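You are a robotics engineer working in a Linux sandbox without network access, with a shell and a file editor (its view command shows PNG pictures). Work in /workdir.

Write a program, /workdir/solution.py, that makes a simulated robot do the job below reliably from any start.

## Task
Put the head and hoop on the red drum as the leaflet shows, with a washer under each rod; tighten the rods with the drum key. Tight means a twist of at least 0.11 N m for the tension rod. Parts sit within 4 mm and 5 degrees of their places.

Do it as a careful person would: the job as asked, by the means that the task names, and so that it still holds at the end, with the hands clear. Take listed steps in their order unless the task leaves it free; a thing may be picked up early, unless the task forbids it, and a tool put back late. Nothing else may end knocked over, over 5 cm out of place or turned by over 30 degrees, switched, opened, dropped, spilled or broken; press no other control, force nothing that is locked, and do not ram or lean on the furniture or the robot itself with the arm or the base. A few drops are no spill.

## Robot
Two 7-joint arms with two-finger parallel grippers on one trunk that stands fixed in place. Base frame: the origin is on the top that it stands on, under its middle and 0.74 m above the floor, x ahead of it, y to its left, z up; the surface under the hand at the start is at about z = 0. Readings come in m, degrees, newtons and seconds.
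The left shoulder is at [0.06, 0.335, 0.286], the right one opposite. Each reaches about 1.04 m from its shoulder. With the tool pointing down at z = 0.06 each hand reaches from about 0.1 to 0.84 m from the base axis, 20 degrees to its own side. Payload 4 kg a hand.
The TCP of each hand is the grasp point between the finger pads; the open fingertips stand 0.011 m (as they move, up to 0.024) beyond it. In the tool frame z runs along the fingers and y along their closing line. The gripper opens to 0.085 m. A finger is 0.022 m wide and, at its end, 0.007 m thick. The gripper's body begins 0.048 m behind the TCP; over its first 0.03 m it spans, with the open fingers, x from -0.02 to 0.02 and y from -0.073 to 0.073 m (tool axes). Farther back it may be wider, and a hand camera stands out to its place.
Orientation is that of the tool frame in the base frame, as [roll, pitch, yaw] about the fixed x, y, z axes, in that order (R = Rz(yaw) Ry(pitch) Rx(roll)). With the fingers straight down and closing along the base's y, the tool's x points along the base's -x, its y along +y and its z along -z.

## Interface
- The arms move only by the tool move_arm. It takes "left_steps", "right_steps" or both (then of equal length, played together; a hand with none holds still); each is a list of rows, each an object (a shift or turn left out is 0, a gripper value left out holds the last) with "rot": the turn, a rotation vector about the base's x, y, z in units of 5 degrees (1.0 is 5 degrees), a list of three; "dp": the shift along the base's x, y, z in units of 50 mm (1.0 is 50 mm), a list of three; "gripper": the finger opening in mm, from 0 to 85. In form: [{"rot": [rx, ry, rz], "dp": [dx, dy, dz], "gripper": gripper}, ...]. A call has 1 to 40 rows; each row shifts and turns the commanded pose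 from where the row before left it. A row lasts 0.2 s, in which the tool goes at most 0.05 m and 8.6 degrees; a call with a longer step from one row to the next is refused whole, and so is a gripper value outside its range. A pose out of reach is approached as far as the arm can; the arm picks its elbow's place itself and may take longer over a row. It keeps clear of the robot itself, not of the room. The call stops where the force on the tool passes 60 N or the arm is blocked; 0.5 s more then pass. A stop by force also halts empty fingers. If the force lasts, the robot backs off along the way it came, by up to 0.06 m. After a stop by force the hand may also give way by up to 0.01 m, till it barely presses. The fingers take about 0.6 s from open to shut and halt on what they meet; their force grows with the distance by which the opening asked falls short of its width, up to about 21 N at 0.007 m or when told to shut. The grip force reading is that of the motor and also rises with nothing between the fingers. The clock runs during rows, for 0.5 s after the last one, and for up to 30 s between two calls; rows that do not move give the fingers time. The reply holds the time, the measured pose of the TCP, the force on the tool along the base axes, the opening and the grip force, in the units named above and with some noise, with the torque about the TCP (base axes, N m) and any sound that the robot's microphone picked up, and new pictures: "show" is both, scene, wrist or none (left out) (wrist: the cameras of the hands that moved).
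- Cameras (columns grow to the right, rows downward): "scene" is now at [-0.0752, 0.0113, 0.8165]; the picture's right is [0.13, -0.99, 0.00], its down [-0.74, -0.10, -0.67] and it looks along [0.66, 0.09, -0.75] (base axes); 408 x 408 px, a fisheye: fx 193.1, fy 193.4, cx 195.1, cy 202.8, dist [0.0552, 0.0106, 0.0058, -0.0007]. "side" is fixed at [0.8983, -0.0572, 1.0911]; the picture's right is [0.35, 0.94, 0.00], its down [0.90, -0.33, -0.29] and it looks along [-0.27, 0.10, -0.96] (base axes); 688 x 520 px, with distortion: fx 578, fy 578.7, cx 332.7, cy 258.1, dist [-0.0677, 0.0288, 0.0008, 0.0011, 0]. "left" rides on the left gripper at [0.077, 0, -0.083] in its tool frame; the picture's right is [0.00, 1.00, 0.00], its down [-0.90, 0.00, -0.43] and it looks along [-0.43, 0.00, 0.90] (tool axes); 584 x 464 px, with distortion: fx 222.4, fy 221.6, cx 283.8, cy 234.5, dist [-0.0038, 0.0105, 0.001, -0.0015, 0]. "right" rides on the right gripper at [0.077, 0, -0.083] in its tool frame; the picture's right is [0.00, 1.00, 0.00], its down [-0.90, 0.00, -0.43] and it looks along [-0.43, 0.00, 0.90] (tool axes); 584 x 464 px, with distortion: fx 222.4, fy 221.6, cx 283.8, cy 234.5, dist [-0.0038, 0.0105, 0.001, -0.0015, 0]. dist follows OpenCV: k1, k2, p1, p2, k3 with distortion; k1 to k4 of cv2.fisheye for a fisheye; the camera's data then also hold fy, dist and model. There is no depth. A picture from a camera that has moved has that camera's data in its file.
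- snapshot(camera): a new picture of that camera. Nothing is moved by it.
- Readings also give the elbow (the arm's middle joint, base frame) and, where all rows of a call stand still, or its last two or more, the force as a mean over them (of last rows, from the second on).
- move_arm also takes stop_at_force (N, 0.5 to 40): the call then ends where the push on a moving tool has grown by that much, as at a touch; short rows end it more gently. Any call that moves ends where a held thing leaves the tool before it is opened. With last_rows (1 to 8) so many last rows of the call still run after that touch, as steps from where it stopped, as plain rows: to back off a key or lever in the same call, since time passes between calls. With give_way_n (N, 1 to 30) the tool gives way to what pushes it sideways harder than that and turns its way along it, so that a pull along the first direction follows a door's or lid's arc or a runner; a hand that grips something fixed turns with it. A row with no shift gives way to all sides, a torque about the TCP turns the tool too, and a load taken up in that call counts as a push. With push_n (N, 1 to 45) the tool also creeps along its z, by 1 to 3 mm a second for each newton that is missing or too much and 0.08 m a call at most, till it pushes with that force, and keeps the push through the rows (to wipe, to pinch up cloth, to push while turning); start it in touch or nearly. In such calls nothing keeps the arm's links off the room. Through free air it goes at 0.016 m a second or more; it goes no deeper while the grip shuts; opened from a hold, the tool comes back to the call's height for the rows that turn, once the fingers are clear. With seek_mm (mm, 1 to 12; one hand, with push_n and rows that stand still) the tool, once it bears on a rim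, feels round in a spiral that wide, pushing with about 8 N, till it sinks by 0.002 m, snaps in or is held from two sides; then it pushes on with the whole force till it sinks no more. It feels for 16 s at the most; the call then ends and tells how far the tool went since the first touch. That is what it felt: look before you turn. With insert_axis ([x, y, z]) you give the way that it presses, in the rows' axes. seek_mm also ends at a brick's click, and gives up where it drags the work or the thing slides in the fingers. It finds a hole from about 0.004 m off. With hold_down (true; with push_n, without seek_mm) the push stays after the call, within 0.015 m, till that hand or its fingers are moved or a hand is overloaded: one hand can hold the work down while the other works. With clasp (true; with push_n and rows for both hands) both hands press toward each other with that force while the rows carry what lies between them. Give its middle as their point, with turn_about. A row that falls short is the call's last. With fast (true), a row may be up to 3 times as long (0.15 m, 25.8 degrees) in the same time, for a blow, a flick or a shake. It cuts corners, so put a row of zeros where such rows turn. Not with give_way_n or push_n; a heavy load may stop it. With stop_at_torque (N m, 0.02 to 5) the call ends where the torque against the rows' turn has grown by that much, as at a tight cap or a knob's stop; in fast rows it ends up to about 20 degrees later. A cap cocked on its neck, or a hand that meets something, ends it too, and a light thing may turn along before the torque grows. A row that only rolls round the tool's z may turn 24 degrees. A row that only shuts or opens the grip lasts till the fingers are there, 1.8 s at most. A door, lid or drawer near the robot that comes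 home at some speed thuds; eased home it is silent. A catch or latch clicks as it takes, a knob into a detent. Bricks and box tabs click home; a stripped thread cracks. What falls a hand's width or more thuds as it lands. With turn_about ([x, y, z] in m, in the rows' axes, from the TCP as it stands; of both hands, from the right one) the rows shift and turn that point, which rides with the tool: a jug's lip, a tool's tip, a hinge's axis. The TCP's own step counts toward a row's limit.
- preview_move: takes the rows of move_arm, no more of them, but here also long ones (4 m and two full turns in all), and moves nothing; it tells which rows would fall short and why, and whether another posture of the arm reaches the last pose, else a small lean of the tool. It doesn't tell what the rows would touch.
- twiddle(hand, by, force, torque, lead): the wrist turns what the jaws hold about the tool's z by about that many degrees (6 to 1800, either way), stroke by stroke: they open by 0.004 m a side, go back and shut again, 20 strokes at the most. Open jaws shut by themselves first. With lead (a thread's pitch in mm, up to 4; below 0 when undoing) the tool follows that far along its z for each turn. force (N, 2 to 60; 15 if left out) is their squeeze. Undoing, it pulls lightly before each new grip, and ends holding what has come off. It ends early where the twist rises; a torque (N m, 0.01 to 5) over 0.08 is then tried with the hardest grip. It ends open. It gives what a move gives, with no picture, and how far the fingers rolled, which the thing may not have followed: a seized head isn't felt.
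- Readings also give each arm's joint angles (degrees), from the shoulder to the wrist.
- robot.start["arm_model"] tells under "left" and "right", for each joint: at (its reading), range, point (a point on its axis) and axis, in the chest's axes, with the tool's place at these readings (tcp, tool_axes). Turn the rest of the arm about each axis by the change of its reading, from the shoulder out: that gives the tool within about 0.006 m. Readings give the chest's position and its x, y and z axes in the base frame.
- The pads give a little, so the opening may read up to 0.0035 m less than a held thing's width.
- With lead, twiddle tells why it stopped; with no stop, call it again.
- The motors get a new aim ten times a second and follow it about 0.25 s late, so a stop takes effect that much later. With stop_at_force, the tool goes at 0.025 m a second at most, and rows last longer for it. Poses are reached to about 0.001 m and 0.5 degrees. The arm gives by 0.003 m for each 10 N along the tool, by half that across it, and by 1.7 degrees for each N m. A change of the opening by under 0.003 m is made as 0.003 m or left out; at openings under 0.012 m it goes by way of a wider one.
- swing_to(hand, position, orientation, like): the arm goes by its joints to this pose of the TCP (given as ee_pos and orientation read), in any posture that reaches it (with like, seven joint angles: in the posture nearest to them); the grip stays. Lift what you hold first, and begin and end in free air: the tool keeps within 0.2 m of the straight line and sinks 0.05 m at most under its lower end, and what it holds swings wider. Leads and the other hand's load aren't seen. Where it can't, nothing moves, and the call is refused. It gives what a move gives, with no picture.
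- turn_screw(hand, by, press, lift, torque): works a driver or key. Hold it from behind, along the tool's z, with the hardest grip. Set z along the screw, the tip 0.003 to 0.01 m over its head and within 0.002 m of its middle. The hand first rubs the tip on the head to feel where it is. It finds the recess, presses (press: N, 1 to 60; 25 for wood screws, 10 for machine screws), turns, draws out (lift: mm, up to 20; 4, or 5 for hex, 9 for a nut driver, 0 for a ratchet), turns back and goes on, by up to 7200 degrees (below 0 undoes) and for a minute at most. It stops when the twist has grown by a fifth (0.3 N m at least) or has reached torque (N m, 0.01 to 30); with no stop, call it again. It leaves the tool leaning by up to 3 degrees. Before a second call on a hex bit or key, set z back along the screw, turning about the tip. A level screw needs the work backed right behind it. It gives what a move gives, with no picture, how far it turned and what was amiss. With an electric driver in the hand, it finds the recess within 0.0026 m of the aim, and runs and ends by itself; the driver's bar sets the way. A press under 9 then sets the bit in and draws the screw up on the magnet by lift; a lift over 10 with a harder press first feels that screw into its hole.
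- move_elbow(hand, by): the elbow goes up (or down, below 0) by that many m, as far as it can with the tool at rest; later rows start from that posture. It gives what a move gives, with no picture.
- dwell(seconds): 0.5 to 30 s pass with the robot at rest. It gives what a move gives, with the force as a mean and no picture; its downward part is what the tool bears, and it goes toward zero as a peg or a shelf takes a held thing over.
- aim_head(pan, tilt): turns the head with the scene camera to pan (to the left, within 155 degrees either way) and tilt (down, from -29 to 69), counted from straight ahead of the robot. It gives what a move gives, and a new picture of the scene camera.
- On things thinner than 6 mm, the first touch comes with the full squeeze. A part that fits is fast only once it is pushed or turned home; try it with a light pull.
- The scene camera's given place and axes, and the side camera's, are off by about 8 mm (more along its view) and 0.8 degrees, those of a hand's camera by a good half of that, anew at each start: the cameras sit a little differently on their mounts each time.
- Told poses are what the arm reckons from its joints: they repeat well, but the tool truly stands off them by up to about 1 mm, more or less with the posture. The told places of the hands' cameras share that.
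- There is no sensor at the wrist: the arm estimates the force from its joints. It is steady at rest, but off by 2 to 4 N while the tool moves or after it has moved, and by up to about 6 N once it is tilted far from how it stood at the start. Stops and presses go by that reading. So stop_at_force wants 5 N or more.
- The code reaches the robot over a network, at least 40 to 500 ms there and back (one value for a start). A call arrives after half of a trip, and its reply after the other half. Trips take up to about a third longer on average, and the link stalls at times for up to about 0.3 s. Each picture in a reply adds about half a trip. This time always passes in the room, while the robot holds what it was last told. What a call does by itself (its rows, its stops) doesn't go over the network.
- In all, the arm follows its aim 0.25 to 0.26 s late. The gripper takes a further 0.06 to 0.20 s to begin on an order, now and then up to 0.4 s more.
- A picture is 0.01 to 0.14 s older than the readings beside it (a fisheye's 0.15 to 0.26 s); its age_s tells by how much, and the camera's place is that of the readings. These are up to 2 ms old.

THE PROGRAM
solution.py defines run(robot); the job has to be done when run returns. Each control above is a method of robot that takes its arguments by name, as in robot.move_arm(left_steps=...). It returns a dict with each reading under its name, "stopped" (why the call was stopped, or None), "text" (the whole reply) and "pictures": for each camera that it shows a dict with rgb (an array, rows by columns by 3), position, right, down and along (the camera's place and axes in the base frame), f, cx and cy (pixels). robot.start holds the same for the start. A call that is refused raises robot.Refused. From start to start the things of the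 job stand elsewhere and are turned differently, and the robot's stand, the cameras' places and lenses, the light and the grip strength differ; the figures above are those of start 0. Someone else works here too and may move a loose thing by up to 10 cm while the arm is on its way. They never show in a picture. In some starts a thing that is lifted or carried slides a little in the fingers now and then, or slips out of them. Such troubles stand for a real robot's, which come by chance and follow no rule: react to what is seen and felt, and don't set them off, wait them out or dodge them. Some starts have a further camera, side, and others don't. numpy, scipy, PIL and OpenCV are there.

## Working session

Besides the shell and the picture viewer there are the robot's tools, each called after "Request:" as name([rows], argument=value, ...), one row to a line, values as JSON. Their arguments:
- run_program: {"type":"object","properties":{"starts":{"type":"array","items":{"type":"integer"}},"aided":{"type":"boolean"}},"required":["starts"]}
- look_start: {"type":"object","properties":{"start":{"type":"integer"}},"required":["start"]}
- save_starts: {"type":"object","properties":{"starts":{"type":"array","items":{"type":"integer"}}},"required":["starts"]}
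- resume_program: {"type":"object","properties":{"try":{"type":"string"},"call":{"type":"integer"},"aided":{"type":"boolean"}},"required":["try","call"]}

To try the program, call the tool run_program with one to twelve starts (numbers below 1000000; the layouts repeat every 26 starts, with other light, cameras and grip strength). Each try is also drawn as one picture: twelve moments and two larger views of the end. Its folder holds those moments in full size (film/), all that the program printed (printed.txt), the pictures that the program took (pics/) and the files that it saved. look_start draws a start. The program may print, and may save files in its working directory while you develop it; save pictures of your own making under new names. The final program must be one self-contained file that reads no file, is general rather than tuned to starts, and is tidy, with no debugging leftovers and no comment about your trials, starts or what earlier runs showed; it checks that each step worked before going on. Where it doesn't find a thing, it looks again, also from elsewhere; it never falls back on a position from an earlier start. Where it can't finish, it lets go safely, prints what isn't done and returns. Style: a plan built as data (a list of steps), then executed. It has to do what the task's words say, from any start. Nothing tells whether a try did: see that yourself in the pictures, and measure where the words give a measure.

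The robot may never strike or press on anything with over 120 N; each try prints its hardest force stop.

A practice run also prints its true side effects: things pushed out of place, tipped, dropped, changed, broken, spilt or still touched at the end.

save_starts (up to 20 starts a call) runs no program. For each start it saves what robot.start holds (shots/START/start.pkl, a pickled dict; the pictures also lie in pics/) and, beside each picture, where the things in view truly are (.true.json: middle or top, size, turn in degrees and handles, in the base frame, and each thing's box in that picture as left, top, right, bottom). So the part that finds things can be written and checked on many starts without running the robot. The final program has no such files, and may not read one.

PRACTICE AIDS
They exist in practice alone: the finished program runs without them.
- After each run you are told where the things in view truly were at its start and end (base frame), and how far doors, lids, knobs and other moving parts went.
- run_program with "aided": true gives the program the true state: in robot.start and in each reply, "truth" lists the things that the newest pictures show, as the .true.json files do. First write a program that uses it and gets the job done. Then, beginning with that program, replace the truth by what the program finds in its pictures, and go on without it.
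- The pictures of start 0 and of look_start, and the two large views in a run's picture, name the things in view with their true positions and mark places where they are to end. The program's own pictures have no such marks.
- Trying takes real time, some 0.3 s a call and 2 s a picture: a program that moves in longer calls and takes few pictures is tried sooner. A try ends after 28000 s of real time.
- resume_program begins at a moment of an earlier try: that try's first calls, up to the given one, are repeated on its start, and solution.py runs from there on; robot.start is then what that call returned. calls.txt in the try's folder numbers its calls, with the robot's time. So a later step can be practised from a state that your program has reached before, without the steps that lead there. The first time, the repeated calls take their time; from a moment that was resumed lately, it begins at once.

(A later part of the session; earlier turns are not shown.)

```bash
cd /workdir; cp final_067.py solution.py; for s in 38 40 43 46; do echo "== $s"; grep -E "DROP|RETRIEVE|IDENT|PINCH|GOT|DONE|GONE|PRINT|FAIL|GAVE" runs/075_start$s/out.txt | grep -v "true \[\]" | cut -c1-190; done
```

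```text
== 38
DROP washer lug [570.4, 63.2, 105.3] [('her', [0.57, 0.064, 0.097], 153.0, 0)]
PRINT washer 0: forced slip
PRINT rod 2: a part slipped from the fingers
DROP rod lug [623.8, -98.9, 92.4] [('her', [0.624, -0.098, 0.098], 97.0, 11), ('rod', [0.624, -0.101, 0.086], 29.0, 16)]
PRINT rod 3: forced slip
RETRIEVE rod right real 851
IDENT rod at [432.3, -22.3, 101.5] 0.19 (87, 0, 0) [451.7, -35.6, 105.5] h81 true [('rod', [0.406, 0.011, 0.09], -116.0, 0)] view 95 3s
PRINT rod 3: the rod was not found
RETRIEVE rod right real 1045
IDENT rod at [430.6, -20.5, 101.5] 0.20 (87, 0, 0) [451.8, -34.5, 105.5] h82 true [('rod', [0.406, 0.011, 0.09], -116.0, 0)] view 119 3s
PRINT rod 3: the rod was not found
RETRIEVE rod right real 1233
IDENT rod at [432.8, -21.1, 101.5] 0.15 (125, 0, 0) [441.5, -29.1, 120.5] h-100 true [('rod', [0.406, 0.011, 0.09], -116.0, 0)] view 143 3s
PRINT rod 3: the rod was not found
GAVEUP rod 3
PRINT Not done: 
PRINT key 0: a part slipped from the fingers
PRINT key 0: the left hand did not get there
DROP key fall 2 near [537.0, 46.3, 190.0]
PRINT key 1: forced slip
RETRIEVE key left real 1538
IDENT key at [644.6, 295.8, 0.0] 0.62 (0, 53, 0) [651.0, 298.1, 16.5] h36 true [('key', [0.652, 0.298, 0.016], 36.0, 53)] view 198 4s
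PINCH left Grip(point=(-0.008, 0.0325), line=1, width=0.007, slant=0, inset=0.007) lean 0 w7.3
IDENT key at [512.7, -29.6, 101.5] 0.81 (99, 0, 0) [510.1, -30.0, 108.8] h-123 true [('key', [0.511, -0.028, 0.109], -120.0, 99)] view 201 5s
PINCH right Grip(point=(0, 0.008), line=0, width=0.0114, slant=0.0, inset=0.007) lean 0 w11.7
GOT key foot [500.1, -0.9, 261.4] w6.8 [('key', [0.5, -0.001, 0.28], 171.0, 1)] real 1726
DROP key fall 6 near [397.9, -121.4, 190.0]
PRINT key 2: forced slip
RETRIEVE key right real 1825
IDENT key at [385.7, -61.0, 0.0] 0.65 (99, 0, 0) [396.2, -60.4, 7.3] h-135 true [('key', [0.397, -0.06, 0.007], -135.0, 99)] view 221 4s
PINCH right Grip(point=(0.02, 0.0325), line=2, width=0.015, slant=0.0, inset=0.007) lean 30 w16.4
IDENT key at [516.3, -40.1, 101.5] 0.95 (99, 0, 0) [514.9, -42.9, 108.8] h180 true [('key', [0.516, -0.042, 0.109], -180.0, 99)] view 224 4s
PINCH left Grip(point=(0, 0.008), line=0, width=0.0114, slant=0.0, inset=0.007) lean 0 w11.7
GOT key foot [500.2, 0.1, 261.5] w6.8 [('key', [0.5, 0.001, 0.282], 10.0, 1)] real 1979
== 40
DROP washer lug [616.4, 65.0, 102.1] [('her', [0.617, 0.065, 0.097], 109.0, 0)]
PRINT washer 0: forced slip
DROP rod fall 3 near [694.0, 58.9, 210.0]
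PRINT rod 2: forced slip
RETRIEVE rod left real 597
IDENT rod at [650.1, 83.8, 0.0] 0.43 (87, 0, 0) [649.2, 82.6, 4.0] h124 true [('rod', [0.649, 0.081, 0.004], 120.0, 87)] view 89 4s
IDENT rod at [670.2, 87.8, 30.0] 0.55 (87, 0, 0) [673.6, 93.7, 34.0] h-179 true [('rod', [0.649, 0.081, 0.004], 120.0, 87), ('rod', [0.694, 0.096, 0.03], 90.0, 0)] view 94 4s
PRINT rod 2: a loose part is not in the fingers
RETRIEVE rod left real 758
IDENT rod at [652.5, 84.4, 0.0] 0.44 (87, 0, 0) [649.2, 82.2, 4.0] h125 true [('rod', [0.649, 0.081, 0.004], 120.0, 87)] view 112 3s
IDENT rod at [670.2, 90.0, 30.0] 0.52 (87, 0, 0) [673.5, 96.9, 34.0] h-179 true [('rod', [0.649, 0.081, 0.004], 120.0, 87), ('rod', [0.694, 0.096, 0.03], 90.0, 0)] view 115 3s
PRINT rod 2: a loose part is not in the fingers
RETRIEVE rod left real 916
IDENT rod at [651.1, 83.9, 0.0] 0.37 (87, 0, 0) [641.5, 77.4, 4.0] h-57 true [('rod', [0.649, 0.081, 0.004], 120.0, 87)] view 132 3s
IDENT rod at [671.3, 88.3, 30.0] 0.56 (87, 0, 0) [673.7, 71.3, 34.0] h-178 true [('rod', [0.649, 0.081, 0.004], 120.0, 87), ('rod', [0.694, 0.096, 0.03], 76.0, 0)] view 135 4s
PRINT rod 2: a loose part is not in the fingers
GAVEUP rod 2
PRINT Not done: 
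DROP rod lug [539.8, -88.4, 102.8] [('her', [0.539, -0.089, 0.097], -74.0, 0), ('rod', [0.539, -0.089, 0.09], 2.0, 0)]
PRINT rod 3: forced slip
RETRIEVE rod right real 1129
IDENT rod at [648.4, 83.7, 0.0] 0.48 (87, 0, 0) [649.6, 82.8, 4.0] h125 true [('rod', [0.649, 0.081, 0.004], 120.0, 87)] view 158 3s
PINCH left Grip(point=(0, 0.028), line=0, width=0.0048, slant=0, inset=0.007) lean 20 w5.3
IDENT rod at [494.5, 29.9, 101.5] 0.70 (87, 0, 0) [501.4, 29.1, 105.5] h-89 true [('rod', [0.502, 0.029, 0.106], -94.0, 87)] view 161 4s
PINCH left Grip(point=(0, 0.028), line=0, width=0.0048, slant=0, inset=0.007) lean 0 w5.3
GOT rod foot [500.1, -0.5, 261.0] w7.7 [('rod', [0.499, -0.001, 0.289], -37.0, 1)] real 1285
PRINT rod 3: the rod is no longer in the fingers
DROP key fall 4 near [666.6, 125.3, 190.0]
PRINT key 0: forced slip
DROP key lug [475.8, 146.8, 127.6] [('her', [0.476, 0.146, 0.097], -172.0, 0), ('rod', [0.476, 0.145, 0.09], -165.0, 0), ('key', [0.476, 0.146, 0.132], -165.0, 0)]
PRINT key 1: forced slip
PRINT key 3: the left hand did not get there
== 43
DROP washer lug [581.3, 33.9, 106.7] [('her', [0.581, 0.035, 0.097], 130.0, 0)]
PRINT washer 0: forced slip
DROP rod lug [394.8, -120.5, 77.3] [('her', [0.394, -0.12, 0.097], -49.0, 0), ('rod', [0.394, -0.12, 0.09], -51.0, 0)]
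PRINT rod 2: forced slip
DROP rod fall 0 near [692.7, 96.2, 150.4]
PRINT rod 3: forced slip
RETRIEVE rod right real 743
IDENT rod at [654.5, 94.8, 0.0] 0.37 (87, 0, 0) [650.0, 92.2, 4.0] h77 true [('rod', [0.662, 0.09, 0.021], -101.0, 48)] view 102 3s
IDENT rod at [673.0, 89.7, 30.0] 0.64 (87, 0, 0) [673.2, 70.6, 34.0] h-179 true [('rod', [0.662, 0.09, 0.021], -101.0, 48)] view 113 4s
PINCH left Grip(point=(0, 0.03), line=2, width=0.06, slant=0.0, inset=0.007) lean 30 w10.8
IDENT rod at [481.4, -42.6, 101.5] 0.82 (87, 0, 0) [470.5, -40.5, 105.5] h80 true [('rod', [0.471, -0.04, 0.106], -97.0, 87)] view 116 3s
PINCH left Grip(point=(0, 0.028), line=0, width=0.0048, slant=0, inset=0.007) lean 0 w4.8
GOT rod foot [499.9, 2.2, 262.4] w5.7 [('rod', [0.5, 0.002, 0.292], -169.0, 1)] real 1022
DROP key lug [583.4, 33.6, 124.4] [('her', [0.583, 0.034, 0.097], 130.0, 0), ('rod', [0.583, 0.034, 0.09], 129.0, 0), ('key', [0.584, 0.035, 0.132], -142.0, 4)]
PRINT key 0: forced slip
PRINT key 1: the left hand did not get there
DROP key fall 3 near [379.2, -6.7, 190.0]
PRINT key 2: forced slip
RETRIEVE key right real 1310
PRINT key 2: the right hand did not get there
RETRIEVE key right real 1399
IDENT key at [365.9, -13.4, 0.0] 1.03 (99, 0, 0) [367.4, -12.6, 7.3] h-85 true [('key', [0.368, -0.013, 0.007], 96.0, 99)] view 159 4s
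PRINT key 2: a part slipped from the fingers
RETRIEVE key right real 1495
IDENT key at [366.5, 2.1, 0.0] 0.82 (99, 0, 0) [373.6, 3.4, 7.3] h-101 true [('key', [0.374, 0.004, 0.007], 79.0, 99)] view 174 4s
PINCH left Grip(point=(0, 0.035), line=0, width=0.046, slant=0.0, inset=0.007) lean 20 w45.9
IDENT key at [484.4, -42.5, 101.5] 0.99 (99, 0, 0) [486.6, -42.9, 108.8] h-90 true [('key', [0.486, -0.042, 0.109], 90.0, 99)] view 177 4s
PINCH left Grip(point=(0, 0.008), line=0, width=0.0114, slant=0.0, inset=0.007) lean 0 w11.7
PRINT key 2: the right hand did not get there
GAVEUP key 2
PRINT Not done: 
== 46
DROP rod lug [418.0, 173.7, 99.0] [('her', [0.418, 0.174, 0.097], -136.0, 0), ('rod', [0.418, 0.174, 0.09], -137.0, 0)]
PRINT rod 1: forced slip
DROP rod fall 6 near [648.0, 51.7, 210.0]
PRINT rod 2: forced slip
RETRIEVE rod left real 689
IDENT rod at [621.8, 9.2, 0.0] 0.63 (87, 0, 0) [625.3, 15.3, 4.0] h-32 true [('rod', [0.627, 0.015, 0.004], 160.0, 87)] view 98 3s
PINCH left Grip(point=(0, 0.03), line=2, width=0.06, slant=0.0, inset=0.007) lean 10 w60.1
IDENT rod at [491.2, 78.4, 101.5] 0.86 (87, 0, 0) [489.3, 75.2, 105.5] h-2 true [('rod', [0.492, 0.076, 0.106], -168.0, 87)] view 101 3s
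PINCH right Grip(point=(0, 0.028), line=0, width=0.0048, slant=0, inset=0.007) lean 0 w4.8
GOT rod foot [499.6, -0.2, 261.4] w5.7 [('rod', [0.499, -0.001, 0.288], 80.0, 2)] real 873
DROP key fall 5 near [628.5, 130.4, 190.0]
PRINT key 0: forced slip
RETRIEVE key left real 1090
IDENT key at [626.3, 162.0, 0.0] 0.83 (99, 0, 0) [623.0, 164.7, 7.3] h64 true [('key', [0.624, 0.165, 0.007], 65.0, 99)] view 124 4s
PINCH left Grip(point=(0.02, 0.0325), line=2, width=0.015, slant=0.0, inset=0.007) lean 20 w16.0
IDENT key at [490.4, 69.9, 101.5] 0.81 (99, 0, 0) [488.7, 75.0, 108.8] h3 true [('key', [0.49, 0.075, 0.109], 3.0, 99)] view 127 4s
PINCH right Grip(point=(0, 0.008), line=0, width=0.0114, slant=0.0, inset=0.007) lean 0 w11.5
GOT key foot [499.6, 1.9, 261.2] w6.7 [('key', [0.499, 0.002, 0.28], 170.0, 1)] real 1247
DROP key lug [419.1, 174.4, 130.9] [('her', [0.419, 0.174, 0.097], -142.0, 0), ('rod', [0.419, 0.174, 0.09], -143.0, 0), ('key', [0.419, 0.174, 0.132], -143.0, 0)]
PRINT key 1: forced slip
PRINT key 2: the left hand did not get there
DROP key table [520.1, 268.4, 30.0]
PRINT key 3: forced slip
RETRIEVE key right real 1438
IDENT key at [529.0, 322.7, 0.0] 0.86 (99, 0, 0) [526.9, 318.2, 7.3] h163 true [('key', [0.528, 0.317, 0.007], 165.0, 99)] view 155 4s
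PINCH left Grip(point=(0.02, 0.0325), line=2, width=0.015, slant=0.0, inset=0.007) lean 0 w16.4
IDENT key at [486.5, 71.7, 101.5] 0.81 (99, 0, 0) [486.4, 75.2, 108.8] h0 true [('key', [0.488, 0.075, 0.109], 0.0, 99)] view 158 4s
PINCH left Grip(point=(0, 0.008), line=0, width=0.0114, slant=0.0, inset=0.007) lean 0 w11.5
GOT key foot [500.5, -0.2, 260.4] w6.7 [('key', [0.501, -0.001, 0.28], 10.0, 0)] real 1564
```

```bash
cd /workdir; cat src/c_rig.py; grep -c "did not get there" runs/0{45,47,65,67}_start*/printed.txt | grep -v ":0"
```

```text
# ---------------------------------------------------------------- room and arms

def gripper_points(opening):
    """Points on the hull of a gripper and its camera, in the tool's axes."""
    half, tip = opening / 2, fingertip(opening)
    knuckle = 0.0635 + 0.225 * half
    profile = [(0.011, half, tip), (0.011, half + 0.007, tip), (0.011, half, tip - 0.012),
               (0.011, half + 0.008, tip - 0.012), (0.011, half, tip - 0.024), (0.0135, half + 0.012, tip - 0.024),
               (0.0135, half + 0.018, tip - 0.038), (0.0195, half + 0.004, tip - 0.042),
               (0.0195, half + 0.004, tip - 0.056), (0.0195, half / 2 + 0.04, -0.042),
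               (0.02, 0.0, -0.048), (0.02, 0.015, -0.048), (0.02, 0.03, -0.048), (0.02, knuckle, -0.06),
               (0.038, 0.0, -0.078), (0.032, 0.03, -0.078), (0.02, knuckle, -0.078),
               (0.045, 0.0, -0.14), (0.032, 0.032, -0.14)]
    hull = [(x * s, y * side, z) for x, y, z in profile for s in (1, 0, -1) for side in (1, -1)]
    camera = [(x, y, z) for x, z in ((0.058, -0.09), (0.096, -0.072), (0.107, -0.095)) for y in (-0.022, 0, 0.022)]
    return np.array(hull + camera)


def from_post(points, centre, radius, top):
    """Distance of points from an upright cylinder; below 0 inside it."""
    out, up = np.linalg.norm(points[..., :2] - centre[:2], axis=-1) - radius, points[..., 2] - top
    return np.hypot(np.maximum(out, 0), np.maximum(up, 0)) + np.minimum(np.maximum(out, up), 0)


def from_box(points, centre, edges):
    """Distance of points from a box with these three edges; below 0 inside it."""
    sizes = np.linalg.norm(edges, axis=1)
    beyond = abs((points - centre) @ edges.T) / sizes - sizes / 2
    return np.linalg.norm(np.maximum(beyond, 0), axis=-1) + np.minimum(beyond.max(-1), 0)


def between(start, end, step, step_turn, extra_turn=0.0):
    """Poses from `start` to `end`; the turn about the vertical may go the long way round."""
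    (side0, lean0), (side1, lean1) = side_and_lean(start.axes), side_and_lean(end.axes)
    swing = wrap(side1 - side0) + extra_turn
    count = int(np.ceil(max(norm(end.at - start.at) / step, np.hypot(swing, 1.3 * norm(lean1 - lean0)) / step_turn, 1)))
    return [Pose(start.at + (end.at - start.at) * u, turn(lean0 + (lean1 - lean0) * u) @ tool_axes(side0 + swing * u))
            for u in np.arange(1, count + 1) / count]


def row(shift=(0.0, 0.0, 0.0), spin=(0.0, 0.0, 0.0)):
    return {"dp": [float(x) / 0.05 for x in shift], "rot": [float(x) / 5 for x in spin]}


class Rig:
    """The robot, with its newest readings."""

    def __init__(self, robot):
        self.robot, self.readings = robot, robot.start
        self.left, self.right = self.hands = [Hand(self, name) for name in ("left", "right")]

    def call(self, control, **arguments):
        try:
            self.readings = getattr(self.robot, control)(**arguments)
        except self.robot.Refused as refusal:
            raise Trouble(f"the robot refused a move ({refusal})") from refusal
        for hand in self.hands:
            hand.check_aim()
        if "left the tool" in (self.readings["stopped"] or ""):
            raise Trouble("a part slipped from the fingers")
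        return self.readings["stopped"]

    def play(self, paths, opening=None, **options):
        """Take each hand through its poses, in step; tell why it stopped early, if it did."""
        count = max(map(len, paths.values()))
        for first in range(0, count, 40):
            steps = {}
            for hand, poses in paths.items():
                poses = [hand.aim] + (poses + poses[-1:] * count)[first:min(first + 40, count)]
                if norm(poses[1].at - poses[0].at) > 0.049:
                    raise Trouble(f"the {hand.name} hand fell behind on its way")
                rows = [row(b.at - a.at, rotvec(b.axes @ a.axes.T)) for a, b in zip(poses, poses[1:])]
                if opening is not None:
                    rows[0]["gripper"] = 1000 * min(opening, WIDE_OPEN)
                steps[hand.name + "_steps"], hand.aim = rows, poses[-1]
            stopped = self.call("move_arm", **steps, **options)
            if stopped:
                for hand in paths:
                    hand.aim = hand.pose
                return stopped
        return None

    def move(self, goals, step=0.04, opening=None, **options):
        paths = {hand: between(hand.aim, goal, step, 8.0) for hand, goal in goals.items()}
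        return self.play(paths, opening, **options)


class Hand:
    """One arm with its gripper and camera."""

    def __init__(self, rig, name):
        self.rig, self.name, self.outward = rig, name, 1 if name == "left" else -1
        model, chest = rig.readings["arm_model"][name], np.array(rig.readings["chest position"])
        self.zero = np.array(model["at"])
        self.pivots, self.hinges = np.array(model["point"]) + chest, np.array(model["axis"])
        self.hinges /= np.linalg.norm(self.hinges, axis=1, keepdims=True)
        self.home = Pose(np.array(model["tcp"]) + chest, Rotation.from_matrix(np.array(model["tool_axes"]).T).as_matrix())
        self.shoulder = self.pivots[1]
        self.mount, self.braced = np.zeros(6), False
        self.aim = self.pose

    def read(self, what):
        return np.array(self.rig.readings[f"{self.name}_{what}"], float)

    @property
    def pose(self):
        return Pose(self.read("ee_pos"), Rotation.from_euler("xyz", self.read("orientation"), degrees=True).as_matrix())

    @property
    def opening(self):
        return float(self.read("grip_width"))

    @property
    def wrist(self):
        """The last joint's angle, counted so that it grows as the tool rolls clockwise."""
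        return self.outward * float(self.read("joint angles")[6])

    def check_aim(self):
        """Rows count from the commanded pose, which the robot resets where the arm fell short of it."""
        pose = self.pose
        if norm(pose.at - self.aim.at) > (0.015 if self.braced else 0.005) or norm(rotvec(pose.axes @ self.aim.axes.T)) > 2.5:
            self.aim = pose

    def spare_reach(self, pose):
        return REACH - norm(pose.at - WRIST * pose.axes[:, 2] - self.shoulder)

    def within_reach(self, pose):
        """The pose, drawn level toward the shoulder as far as needed."""
        wrist = pose.at - WRIST * pose.axes[:, 2] - self.shoulder
        excess = norm(wrist[:2]) - np.sqrt(max(REACH ** 2 - wrist[2] ** 2, 0.0))
        return pose.shifted(-max(excess, 0.0) * heading(bearing(wrist)))

    def wrist_angles(self, poses):
        """The last joint's angle at each pose of a path, foreseen from the arm's model."""
        q, angles = self.read("joint angles"), []
        for pose in poses:
            for _ in range(3):
                spin, shift, pivots, hinges = np.eye(3), np.zeros(3), [], []
                for pivot, hinge, joint in zip(self.pivots, self.hinges, turn(self.hinges * (q - self.zero)[:, None])):
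                    pivots.append(spin @ pivot + shift)
                    hinges.append(spin @ hinge)
                    shift, spin = shift + spin @ (pivot - joint @ pivot), spin @ joint
                at, hinges = spin @ self.home.at + shift, np.array(hinges)
                error = np.r_[pose.at - at, 0.3 * np.radians(rotvec(pose.axes @ (spin @ self.home.axes).T))]
                jacobian = np.vstack([np.cross(hinges, at - pivots).T, 0.3 * hinges.T])
                q = q + np.degrees(jacobian.T @ np.linalg.solve(jacobian @ jacobian.T + 1e-4 * np.eye(6), error))
                q[3] = max(q[3], 3.0)
            angles.append(q[6])
        return np.array(angles)

    def route(self, goal, height=0.0, then=()):
        """Up to `height`, across, and down to the goal, turning the way that the wrist allows."""
        start = self.aim
        if norm(level(goal.at - start.at)) <= 0.065 and abs(wrap(goal.side - start.side)) <= 15:
            height = min(height, max(start.at[2], goal.at[2]))
        rise, over = (pose.shifted(max(height - pose.at[2], 0.0) * UP) for pose in (start, goal))
        up = between(start, rise, 0.03, 8.0) + [rise] if rise.at[2] > start.at[2] + 0.001 else []
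        down = [over] + between(over, goal, 0.025, 8.0) if over.at[2] > goal.at[2] + 0.001 else []
        ways = [[self.within_reach(pose) for pose in up + between(rise, over, 0.04, 8.0, extra) + down]
                for extra in (0.0, 360.0, -360.0) if abs(wrap(goal.side - start.side) + extra) < 365]
        return min(ways, key=lambda way: len(way) + 10 * max(abs(self.wrist_angles(way + list(then))).max(), 176))

    def travel(self, goal, height=0.0, opening=None, then=()):
        way = self.route(goal, height, then)
        stopped = self.rig.play({self: way + way[-1:] * 2}, opening)
        if stopped:
            raise Trouble(f"the {self.name} hand was stopped on its way ({stopped})")
        if norm(self.pose.at - way[-1].at) > 0.02:
            raise Trouble(f"the {self.name} hand did not get there")
        self.rebase()

    def rebase(self):
        """In free air, count the next rows from where the tool really is."""
        if norm(self.pose.at - self.aim.at) > 0.0012:
            self.aim = Pose(self.pose.at, self.aim.axes)

    def move(self, goal, step=0.04, opening=None, **options):
        return self.rig.move({self: goal}, step, opening, **options)

    def rise(self, by, step=0.01, **options):
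        return self.move(self.within_reach(self.aim.shifted(by * UP)), step, **options)

    def settle(self, goal, tip, within=0.0005):
        """Bring a point of the tool to its place by the readings; a small hop each time frees the joints."""
        for _ in range(3):
            error = goal.point(tip) - self.pose.point(tip)
            if norm(error[:2]) < within and abs(error[2]) < 0.001:
                break
            aim = Pose(self.aim.at + (error if norm(error) > 0.002 else 0.6 * error), goal.axes)
            hop = aim.shifted(0.002 * UP)
            self.rig.play({self: between(self.aim, hop, 0.01, 4.0) + [hop, aim]})

    def feel(self, goal, force=6.0, step=0.002):
        """Go gently toward a pose; tell whether something was touched."""
        return bool(self.move(goal, step, stop_at_force=force))

    def grip(self, opening):
        self.rig.play({self: [self.aim]}, opening)
        return self.opening

    def look(self):
        picture = self.rig.robot.snapshot(camera=self.name)["pictures"][self.name]
        return View(picture, self.pose, self.opening, self.mount)

    def look_from(self, pose, height=CRUISE, opening=None):
        self.travel(pose, height, opening)
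        return self.look()

    def park(self):
        goal = Pose(np.array([0.45, 0.42 * self.outward, 0.28]), tool_axes(0.0))
        if norm(self.aim.at - goal.at) > 0.01:
            self.travel(goal, CRUISE)

    def unwind(self):
        """Swing an arm whose shoulder is turned far round into the usual posture."""
        if abs(self.read("joint angles")[0]) > 90:
            goal = Pose(np.array([0.50, 0.42 * self.outward, 0.38]), tool_axes(0.0))
            if self.rig.play({self: self.route(goal, goal.at[2])}) or self.pose.at[2] < 0.3:
                raise Trouble(f"the {self.name} hand did not get into free air")
            self.rig.call("swing_to", hand=self.name, position=goal.at.tolist(), orientation=[180, 0, 0], like=USUAL_POSTURE)
            self.aim = self.pose
runs/045_start38/printed.txt:1
runs/045_start39/printed.txt:1
runs/045_start42/printed.txt:1
runs/045_start43/printed.txt:1
runs/045_start44/printed.txt:1
runs/045_start45/printed.txt:1
runs/045_start47/printed.txt:1
runs/065_start85/printed.txt:1
```

```bash
cd /workdir; for s in 38 40 43 46; do echo "== $s"; grep -B4 "did not get there" runs/075_start$s/out.txt | cut -c1-330; done
```

```text
== 38
  #591 t=1287.5 1 l [693.4, 144.3, 81.5] [179.9, 0.1, -0.2] F[0.2, 2.0, 1.1] Tz0.0 w6.8 q7=-37.3 
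  #592 view 167 left
  #593 t=1289.8 5 l [693.3, 144.4, 104.3] [179.9, 0.1, -0.2] F[1.1, 1.9, 0.1] Tz-0.24 w6.8 q7=-36.4 
  #594 t=1295.2 28 l [511.9, -4.2, 249.2] [-164.7, -34.7, 62.8] F[1.0, 1.4, 1.1] Tz-0.01 w6.8 q7=-99.5 >> left hand out of reach, approached as far as the arm can: row 17 (row 17: joint 6 at its end (1 is at the shou
PRINT key 0: the left hand did not get there
== 40
  #726 t=1401.6 1 l [477.1, 146.9, 164.1] [179.9, 0.2, 22.1] F[-2.3, -1.7, -2.2] Tz-0.19 w6.6 q7=-87.8 
  #727 view 189 left
  #728 t=1403.4 5 l [477.3, 146.7, 182.3] [179.9, 0.2, 22.1] F[-0.4, 0.0, -2.2] Tz-0.15 w6.6 q7=-86.4 
  #729 t=1408.5 24 l [471.4, 6.2, 249.5] [-178.6, -47.2, 85.8] F[0.7, 3.6, 0.3] Tz-0.1 w6.6 q7=-121.8 >> left hand out of reach, approached as far as the arm can: row 16 (row 16: joint 6 at its end (1 is at the shou
PRINT key 3: the left hand did not get there
== 43
  #490 t=966.7 1 l [583.7, 33.4, 163.4] [-179.9, -0.2, 45.6] F[0.0, -1.9, 0.7] Tz-0.41 w7.2 q7=-94.3 
  #491 view 125 left
  #492 t=969.3 5 l [584.4, 33.7, 181.5] [179.9, 0.1, 46.2] F[1.7, -0.8, 0.2] Tz-0.13 w6.9 q7=-94.5 
  #493 t=972.6 21 l [516.6, -17.8, 249.6] [-157.0, 8.3, 71.9] F[1.4, -1.3, 1.0] Tz-0.22 w6.9 q7=-109.1 >> left hand out of reach, approached as far as the arm can: row 10 (row 10: joint 6 at its end (1 is at the shou
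PRINT key 1: the left hand did not get there
--
  #569 t=1112.4 13 l [450.9, 420.3, 280.5] [-179.7, 0.0, -0.3] F[1.7, -0.4, 0.8] Tz-0.11 w85.2 q7=4.4 
  #570 t=1116.5 17 r [331.3, -81.9, 151.5] [-179.8, -25.6, 80.8] F[1.0, -0.3, 2.5] Tz0.2 w85.2 q7=-0.1 
  #571 view 144 right
  #572 t=1120.3 18 r [325.1, -4.0, 209.8] [179.5, -22.9, 31.9] F[0.6, 0.6, 2.3] Tz0.06 w85.2 q7=-84.9 >> right hand out of reach, approached as far as the arm can: row 11 (row 11: joint 1 at its end (1 is at the sho
PRINT key 2: the right hand did not get there
--
  #698 t=1395.8 3 l [498.4, -42.5, 157.7] [-180.0, -0.1, -0.1] F[0.4, -0.9, -1.1] Tz-0.08 w11.7 q7=-48.9 
PINCH left Grip(point=(0, 0.008), line=0, width=0.0114, slant=0.0, inset=0.007) lean 0 w11.7
  #699 t=1402.8 32 l [496.2, 15.9, 264.5] [2.9, 81.1, -77.1] F[-3.8, 1.0, 1.6] Tz0.57 w11.7 q7=-1.6 
  #700 t=1406.2 15 r [492.0, -61.0, 328.4] [179.9, 0.1, 8.3] F[0.1, -0.7, 1.7] Tz0.04 w23.7 q7=-57.6 >> right hand out of reach, approached as far as the arm can: row 12 (row 12: joint 1 at its end (1 is at the sho
PRINT key 2: the right hand did not get there
== 46
  #569 t=1027.1 1 l [418.5, 174.0, 163.4] [-180.0, 0.2, 43.0] F[0.6, -0.1, 1.3] Tz0.04 w6.7 q7=-95.5 
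  #570 view 135 left
  #571 t=1028.8 5 l [418.7, 174.6, 181.6] [179.9, 0.1, 43.1] F[-0.5, 0.4, -0.2] Tz-0.01 w6.7 q7=-94.5 
  #572 t=1032.2 21 l [520.5, 125.6, 250.1] [-148.0, 6.7, 80.1] F[-0.7, 1.5, -0.1] Tz0.1 w6.7 q7=-108.5 >> left hand out of reach, approached as far as the arm can: row 12 (row 12: joint 6 at its end (1 is at the shou
PRINT key 2: the left hand did not get there
```

```bash
cd /workdir; cat src/h_key.py; cat src/e_job.py | sed -n 1,110p
```

```text
# ---------------------------------------------------------------- the key

KEY_CLEAR, KEY_LOOSE = 0.056, 0.013  # an opening clear of the wing, and one that drives it without dragging the drum
KEY_SLACK, LOOSE_SLACK, KEY_GIVE = 6.5, 20.0, 10.0  # degrees of play on a rod and in loose fingers, and of give per N m
KEY_TRIES = [(0.0, 0.0, 0.0), (0.0012, 0.0, 0.0), (-0.0012, 0.0, 0.0), (0.0, 0.001, 0.0), (0.0, -0.001, 0.0),
             (0.0, 0.0, 11.0), (0.0, 0.0, -11.0), (0.0025, 0.0, 0.0), (-0.0025, 0.0, 0.0),
             (0.0, 0.0, 23.0), (0.0, 0.0, -23.0), (0.0, 0.0, 35.0), (0.0, 0.0, -35.0), (0.0, 0.0, 45.0)]
WING_TOP = [(x, KEY_TALL) for x in np.linspace(-0.018, 0.018, 30)]  # smooth in a picture
WING_GLINT = [(0.0212, 0.0397), (0.0220, 0.0392), (0.0227, 0.0383)]  # the rounding, which mirrors the room
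RUN_IN, TIGHT_STEP = 2130.0, 8.0  # the turn that leaves a collar just over its washer, and the steps after it
TWIST = 0.22  # N m, twice what counts as tight


@dataclass
class KeySeat(Spot):
    """Where the key was left on a rod, with the rod's number."""
    index: int = 0


def wing_ends(eye):
    """The two rounded ends of the key's wing, as seen from an eye in line with it."""
    caps = []
    for x, z, out, spread in ((0.020, 0.028, 1, 65), (-0.020, 0.037, -1, 40)):
        sight = (x, 0.0, z) - eye * (1, 0, 1)
        axes = np.array([out * np.cross(sight, (0.0, 1.0, 0.0)) / norm(sight), (0.0, 1.0, 0.0), (0.0, 0.0, 0.0)])
        cap = arc(0.0033, 0.0, 11, -spread, spread, (-0.0003, 0.0))
        caps.append(np.hstack([cap[:, :3] @ axes + (x, 0.0, z), cap[:, 3:] @ axes]))
    return np.vstack(caps)


def key_offset(view, grasp, direction, offsets):
    """By which of these offsets along a direction of the tool the held key sits off its believed place."""
    key = Spot(view.pose.point(grasp.tip), view.pose.side)
    ends = key.put(wing_ends(turn(-key.yaw * UP) @ (view.eye - key.at)))
    top, glint = (key.put(np.array([(x, 0.0, z, 0.0, 1.0, 0.0) for x, z in line])) for line in (WING_TOP, WING_GLINT))
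    scores = []
    for aside in (-0.0005, 0.0, 0.0005):
        shifts = np.pad((np.outer(offsets, direction) + (0.0, aside, 0.0)) @ view.pose.axes.T, ((0, 0), (0, 3)))[:, None]
        scores.append(view.edges(ends + shifts).mean(1) + 0.5 * view.edges(glint + shifts).mean(1)
                      - 0.5 * view.edges(top + shifts).max(1).clip(0))
    return offsets[(np.max(scores, 0) - 0.08 * np.minimum((offsets / 0.003) ** 2, 1)).argmax()]


def gauge_key(grasp):
    """Measure where along its wing the fingers hold the key, while it still stands on its seat."""
    grasp.tip[0] += key_offset(grasp.hand.look(), grasp, (1.0, 0.0, 0.0), np.arange(-80, 81) * 0.0001)


def look_past_key(grasp):
    """A view from the hand that carries the key; it also shows whether the key has slid down."""
    grasp.check()
    view = grasp.hand.look()
    slid = key_offset(view, grasp, UP, np.arange(-20, 121) * 0.0001)
    grasp.tip[2] += slid if slid > 0.0025 else 0.0
    return view


def stroke(pose, angle, shift=np.zeros(3)):
    """Poses that roll a tool clockwise by an angle, with a shift halfway."""
    rolls = [pose.turned(-angle * u, pose.at) for u in np.linspace(0, 1, int(abs(angle) // 23) + 2)]
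    half = len(rolls) // 2
    return rolls[1:half + 1] + [roll.shifted(shift) for roll in rolls[half:]]


def roll(hand, angle):
    hand.rig.play({hand: stroke(hand.aim, angle)})


def best_side(hand, foot, sides):
    """The heading of the key's wing from which the wrist has the most room for a half turn."""
    def strain(side):
        pose = KEY.pose(foot + 0.03 * UP, side)
        way = hand.route(pose, CRUISE, stroke(pose, 180))
        return max(abs(hand.wrist_angles(way + stroke(pose, 180))).max(), 150) + 0.2 * len(way)
    return min(sides, key=strain)


def key_reach(job, hand, index):
    return hand.spare_reach(KEY.pose(job.rods[index].socket + 0.012 * UP, 0.0))


def lift_key(job):
    """Draw the key off its rod; it comes freely only once the twist is taken off it."""
    if job.key_on is None:
        return
    grasp, hand = job.held, job.held.hand
    for back in (KEY_SLACK, 3.0, 3.0, -9.0):
        roll(hand, -back)
        hand.grip(0.0)
        grasp.check()
        gauge_key(grasp)
        seat, load = hand.pose, min(hand.read("contact_force")[2], 2.0)
        stuck = hand.rise(0.018, 0.004, stop_at_force=8) or load - hand.read("contact_force")[2] > 6.5
        grasp.check()
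        if stuck and hand.feel(seat) and hand.pose.at[2] > seat.at[2] + 0.004:
            stuck = hand.rise(0.01)
        if not stuck:
            job.key_on = None
            return
        grasp.regrip(seat.point(grasp.tip))
    raise Trouble("the key sticks on a rod")


def seat_key(grasp, seat, side):
    grasp.insert(seat + KEY_SOCKET * UP, side, 0.0022, KEY_SOCKET + 0.004, 8.0, KEY_TRIES)


def key_onto(job, index):
    """Set the held key on a rod."""
    grasp, rod, hand = job.held, job.rods[index], job.alone(job.held.hand)
    lift_key(job)
    side = best_side(hand, rod.socket, rod.yaw + 90 * np.arange(4))
    hover = grasp.pose(rod.socket + 0.026 * UP, side)
    hand.travel(hover.shifted(-0.07 * heading(side)), 0.19, then=stroke(hover, 180))
    found = locate([look_past_key(grasp)], over_ear(rod_shape, rod, job.station(index)), Spot(rod.at, rod.yaw), 0.008, 0.35)
    if found is None:
        raise Trouble("a rod was not found in its lug")
    rod.at = found.at
    hand.move(grasp.pose(rod.socket + 0.024 * UP, side))
    seat_key(grasp, rod.socket, side)
    job.key_on = index
    grasp.regrip(rod.socket)


def leave_key(job):
    """Let the key stand on the rod below the hand, which is also where one that has slipped is looked for first."""
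    index = min(job.rods, key=lambda k: norm(job.rods[k].socket - job.held.foot))
    job.key, job.key_on = KeySeat(job.rods[index].socket, job.held.hand.pose.side + job.key_flip, index=index), None
    let_go(job, 0.025)


def take_key(job, wanted):
    """Take hold of the key: on the rod that it was last on, else on its peg, else where it has fallen."""
    key, home = job.key, KEY.home(job)
    if key is not None:
        hand = job.alone(max(job.rig.hands, key=lambda hand: (min(key_reach(job, hand, key.index), 0.004), hand is wanted)))
        side = best_side(hand, key.at, (key.yaw, key.yaw + 180))
        hand.travel(KEY.pose(key.at + 0.022 * UP, side), CRUISE, KEY.opening)
        if seize(job, hand, KEY, key.at, side):
            job.key_on, job.key_flip = key.index, key.yaw - side
            return
    job.key_on, job.key_flip, at_peg = None, 0.0, job.nearest(KEY.pose(home.at, 0.0))
    grasp = take(job, job.alone(at_peg), KEY, KEY.racked, home, home.yaw) or retrieve(job, KEY, wanted)
    gauge_key(grasp)
    grasp.hand.rise(0.022, 0.005)
    grasp.check()


def pass_key(job, hand):
    """The other hand takes the key over from a rod that both reach."""
    def both_reach(index):
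        return min(*(key_reach(job, hand, index) for hand in job.rig.hands), 0.02) + 0.012 * (index == job.key_on)
    relay = max(job.rods, key=both_reach)
    if relay != job.key_on:
        key_onto(job, relay)
    leave_key(job)
    take_key(job, hand)


class Strokes:
    """Turns of the key on a rod, corrected by how the last ones strayed from the rod's axis."""

    def __init__(self, job, index):
        best = max(job.rig.hands, key=lambda hand: key_reach(job, hand, index))
        if job.held is None:
            take_key(job, best)
        if best is not job.held.hand and key_reach(job, job.held.hand, index) < 0.004:
            pass_key(job, best)
        if job.key_on != index:
            key_onto(job, index)
        self.job, self.hand, self.rod = job, job.held.hand, job.rods[index]
        self.stray, self.shifted, self.relief = np.zeros((3, 3))

    def error(self):
        return self.rod.socket - self.job.held.foot

    def go_back(self):
        """Let the key stand and turn the open hand back by half a turn."""
        hand = self.hand
        hand.rig.play({hand: [hand.aim] + stroke(hand.aim, -180, -self.shifted - ROD_PITCH / 2 * UP)}, KEY_CLEAR)
        self.shifted, self.job.key_flip = np.zeros(3), self.job.key_flip + 180
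        if norm(self.error()) > 0.0013:
            self.stray = self.stray - 0.8 * self.error()
            hand.move(hand.aim.shifted(0.8 * self.error()))

    def turn(self, angle, opening, rest=0, **options):
        """Turn clockwise by an angle, or by as much of it as one stroke gives, with the fingers at an opening."""
        hand, rod = self.hand, self.rod
        if hand.wrist > max(WRIST_END - min(angle, 180), 180 - WRIST_END):
            self.go_back()
        angle, before, wide = min(angle, 180, WRIST_END - hand.wrist), hand.pose.side, hand.opening > KEY_LOOSE + 0.003
        shift, self.relief = self.stray * angle / 180 + self.relief, np.zeros(3)
        way = [hand.aim] * wide + stroke(hand.aim, angle, shift)
        stopped = hand.rig.play({hand: way + way[-1:] * rest}, opening if wide else None, **options)
        if hand.opening < KEY.width - 0.002:
            raise Trouble("the key is no longer in the fingers")
        done = wrap(before - hand.pose.side - angle / 2) + angle / 2
        rod.turned, rod.yaw = rod.turned + done, hand.pose.side + KEY_SLACK
        rod.at, self.shifted = rod.at - ROD_PITCH * done / 360 * UP, self.shifted + shift
        if done > 170:
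            self.stray = self.stray + 0.7 * self.error()
        return stopped

    def release(self):
        """Open the fingers with the arm at rest; the fall of the wrist's torque is the rod's twist."""
        torque, force = self.hand.read("ft_torque"), self.hand.read("contact_force")
        self.hand.grip(KEY.opening)
        self.relief = np.clip(0.0001 * (force - self.hand.read("contact_force")), -0.0005, 0.0005)
        return float(torque[2] - self.hand.read("ft_torque")[2])

    def unwind(self, angle):
        """Turn the open hand back by what the grip gave under the twist."""
        roll(self.hand, -angle)
        self.rod.yaw += angle


def run_down(job, index):
    """Turn a rod in until its collar is just over the washer."""
    strokes = Strokes(job, index)
    hand = strokes.hand
    hand.grip(KEY_LOOSE)
    for _ in range(30):
        if strokes.rod.turned > RUN_IN - 10:
            hand.grip(0.0)
            return job.held.check()
        if strokes.turn(RUN_IN - strokes.rod.turned, KEY_LOOSE, stop_at_torque=0.45) and (twist := strokes.release()) > TWIST:
            return strokes.unwind(KEY_GIVE * twist + LOOSE_SLACK)
    raise Trouble("a rod does not turn")


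def tighten(job, index):
    """Turn a rod on in small steps until it has taken the full twist twice running."""
    strokes, last = Strokes(job, index), 0.0
    for _ in range(60):
        strokes.turn(TIGHT_STEP, 0.0, rest=3)
        twist = strokes.release()
        if min(twist, last + 0.04) > TWIST or twist > 1.6 * TWIST:
            return strokes.unwind(KEY_GIVE * twist)
        last = twist
    raise Trouble("a rod turns without getting tight")


def return_key(job):
    """The key back on its peg, the same way round as it stood."""
    home = KEY.home(job)
    best = job.nearest(KEY.pose(home.at, 0.0))
    if job.held is None:
        take_key(job, best)
    if best is not job.held.hand:
        pass_key(job, best)
    lift_key(job)
    grasp, side = job.held, home.yaw - job.key_flip
    job.alone(best).travel(grasp.pose(home.at + 0.035 * UP, side), CRUISE)
    peg = locate([look_past_key(grasp)], rack_end, home)
    if peg is None:
        raise Trouble("the key's peg was not found")
    seat_key(grasp, peg.at, side)
    job.key = None
    let_go(job, 0.025)
    if locate([best.look()], key_shape, peg, 0.003) is None:
        raise Trouble("the key does not stand on its peg")


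# ---------------------------------------------------------------- what is known of the workplace

class Job:
    """The robot and what it has found out so far."""

    def __init__(self, robot):
        self.rig = Rig(robot)
        self.left, self.right = self.rig.hands
        self.leaflet = self.rack = self.stand = self.drum = self.head = None
        self.ring = None  # the middle of the ring on the head, once the head is on the shell
        self.clasp = self.held = self.pinch = None
        self.drum_shape = [(SHELL_RADIUS, SHELL_TOP)]
        self.lug_top = LUG_TOP
        self.washers, self.rods = {}, {}
        self.emptied = set()  # the places in the rack from which a part has been lifted
        self.key, self.key_on, self.key_flip = None, None, 0.0

    def station(self, index):
        """Heading of a lug from the drum's middle."""
        return self.drum.yaw + 90 * index

    def lug(self, index, z=0.0):
        return level(self.drum.at, z) + LUG_CIRCLE * heading(self.station(index))

    def slot(self, along):
        """A place on the rack's middle line, measured from the first washer."""
        return self.rack.at + along * heading(self.rack.yaw + 90)

    def posts(self, drum=True):
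        """Upright cylinders (foot, radius, top) that enclose the stand, the rack and the drum."""
        posts = [(self.stand, STAND_RADIUS, HEAD_ON_STAND + HEAD_TALL)]
        posts += [(self.slot(along), RACK_HALF + 0.0015, RACK_TOP) for along in np.arange(*RACK_ENDS, 0.015)]
        posts += [(self.slot(RACK_PITCH * k), WASHER_RADIUS, RACK_TOP + WASHER_TALL) for k in range(len(self.washers) + 1, 4)]
        posts += [(self.slot(RACK_PITCH * k), ROD_COLLAR[0], ROD_LONG) for k in range(4 + len(self.rods), 8)]
        posts += [(self.slot(KEY_SLOT), KEY_WING[0] / 2, RACK_TOP + KEY_TALL)]
        if drum:
            posts += [(self.drum.at, radius, top) for radius, top in self.drum_shape]
            posts += [(self.lug(k), 0.013, ROD_SEAT + ROD_LONG if k in self.rods else self.lug_top) for k in range(4)]
        return posts

    @property
    def leaflet_face(self):
        return self.leaflet.put(np.hstack([LEAFLET_FACE, LEAFLET_FACE]))[:, :3]

    def gaps(self, points, drum=True):
        """The distance of each point from the things that must not be bumped."""
        face = self.leaflet_face
        width, slope = face[1] - face[0], face[3] - face[0]
        depth = 0.1 * np.cross(width, slope) / norm(width) / norm(slope)
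        return np.min([from_box(points, face.mean(0) - depth / 2, np.array([width, slope, depth])),
                       *(from_post(points, *post) for post in self.posts(drum))], 0)

    def alone(self, hand):
        """This hand, with the other one out of its way."""
        for other in self.rig.hands:
            if other is not hand:
                other.park()
        return hand

    def on_side(self, point):
        return self.left if point[1] > 0 else self.right

    def nearest(self, pose):
        return max(self.rig.hands, key=lambda hand: hand.spare_reach(pose))


def seek(hand, stations, finder, what):
    """Look from one station after another until the finder has a result."""
    views = []
    for pose in stations:
        views.append(hand.look_from(pose, min(pose.at[2], 0.3)))
        found = finder(views[-2:])
        if found is not None:
            return found
    raise Trouble(f"{what} was not found")


def overviews(hand, first_y):
    """High viewpoints over the workplace, beginning near a given side of it."""
    ys = sorted((-0.22, 0.0, 0.22), key=lambda y: abs(y - first_y))
    return [viewpoint((x, y, z), side * -hand.outward) for x, z, side in ((0.46, 0.44, 20), (0.42, 0.46, 75))
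            for y in ys if y * hand.outward > -0.1]


def above(centre, hand, z, count=3):
    """Viewpoints straight over a round thing, with the fingers on different sides."""
    away = bearing(centre - hand.shoulder)
    return [viewpoint(level(centre, z) - 0.015 * heading(away + a), away + a) for a in (35, -45, 0)[:count]]


def around(centre, hand):
    """Viewpoints over the drum's edge, from which its lugs show beside the head."""
    away = bearing(centre - hand.shoulder)
    return [viewpoint(level(centre, 0.32) + 0.11 * heading(away + a), away + a / 3) for a in (90, 180, -90)]


def across(ring, hand):
    """Viewpoints that look slantwise across the drum from two sides, so that heights show."""
    away = bearing(ring - hand.shoulder)
    return [viewpoint(ring + 0.17 * UP + 0.06 * heading(away + a), away + a, CAMERA_PITCH) for a in (70, -70)]


def calibrate(hand, ring):
    """Measure how the camera sits on its hand by turning it over the head's ring; give the ring's middle."""
    away = bearing(ring - hand.shoulder)
    stations = [(100, 0.10, 0.0), (0, 0.10, 0.0), (-100, 0.10, 0.0), (-100, 0.045, 0.0), (0, 0.045, 0.0),
                (0, 0.07, -0.06), (100, 0.045, 0.0), (100, 0.07, -0.06), (100, 0.07, 0.03)]
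    views = [hand.look_from(Pose(ring + up * UP + out * heading(away + a), tool_axes(away + a)), CRUISE if k == 0 else 0.0, WIDE_OPEN)
```

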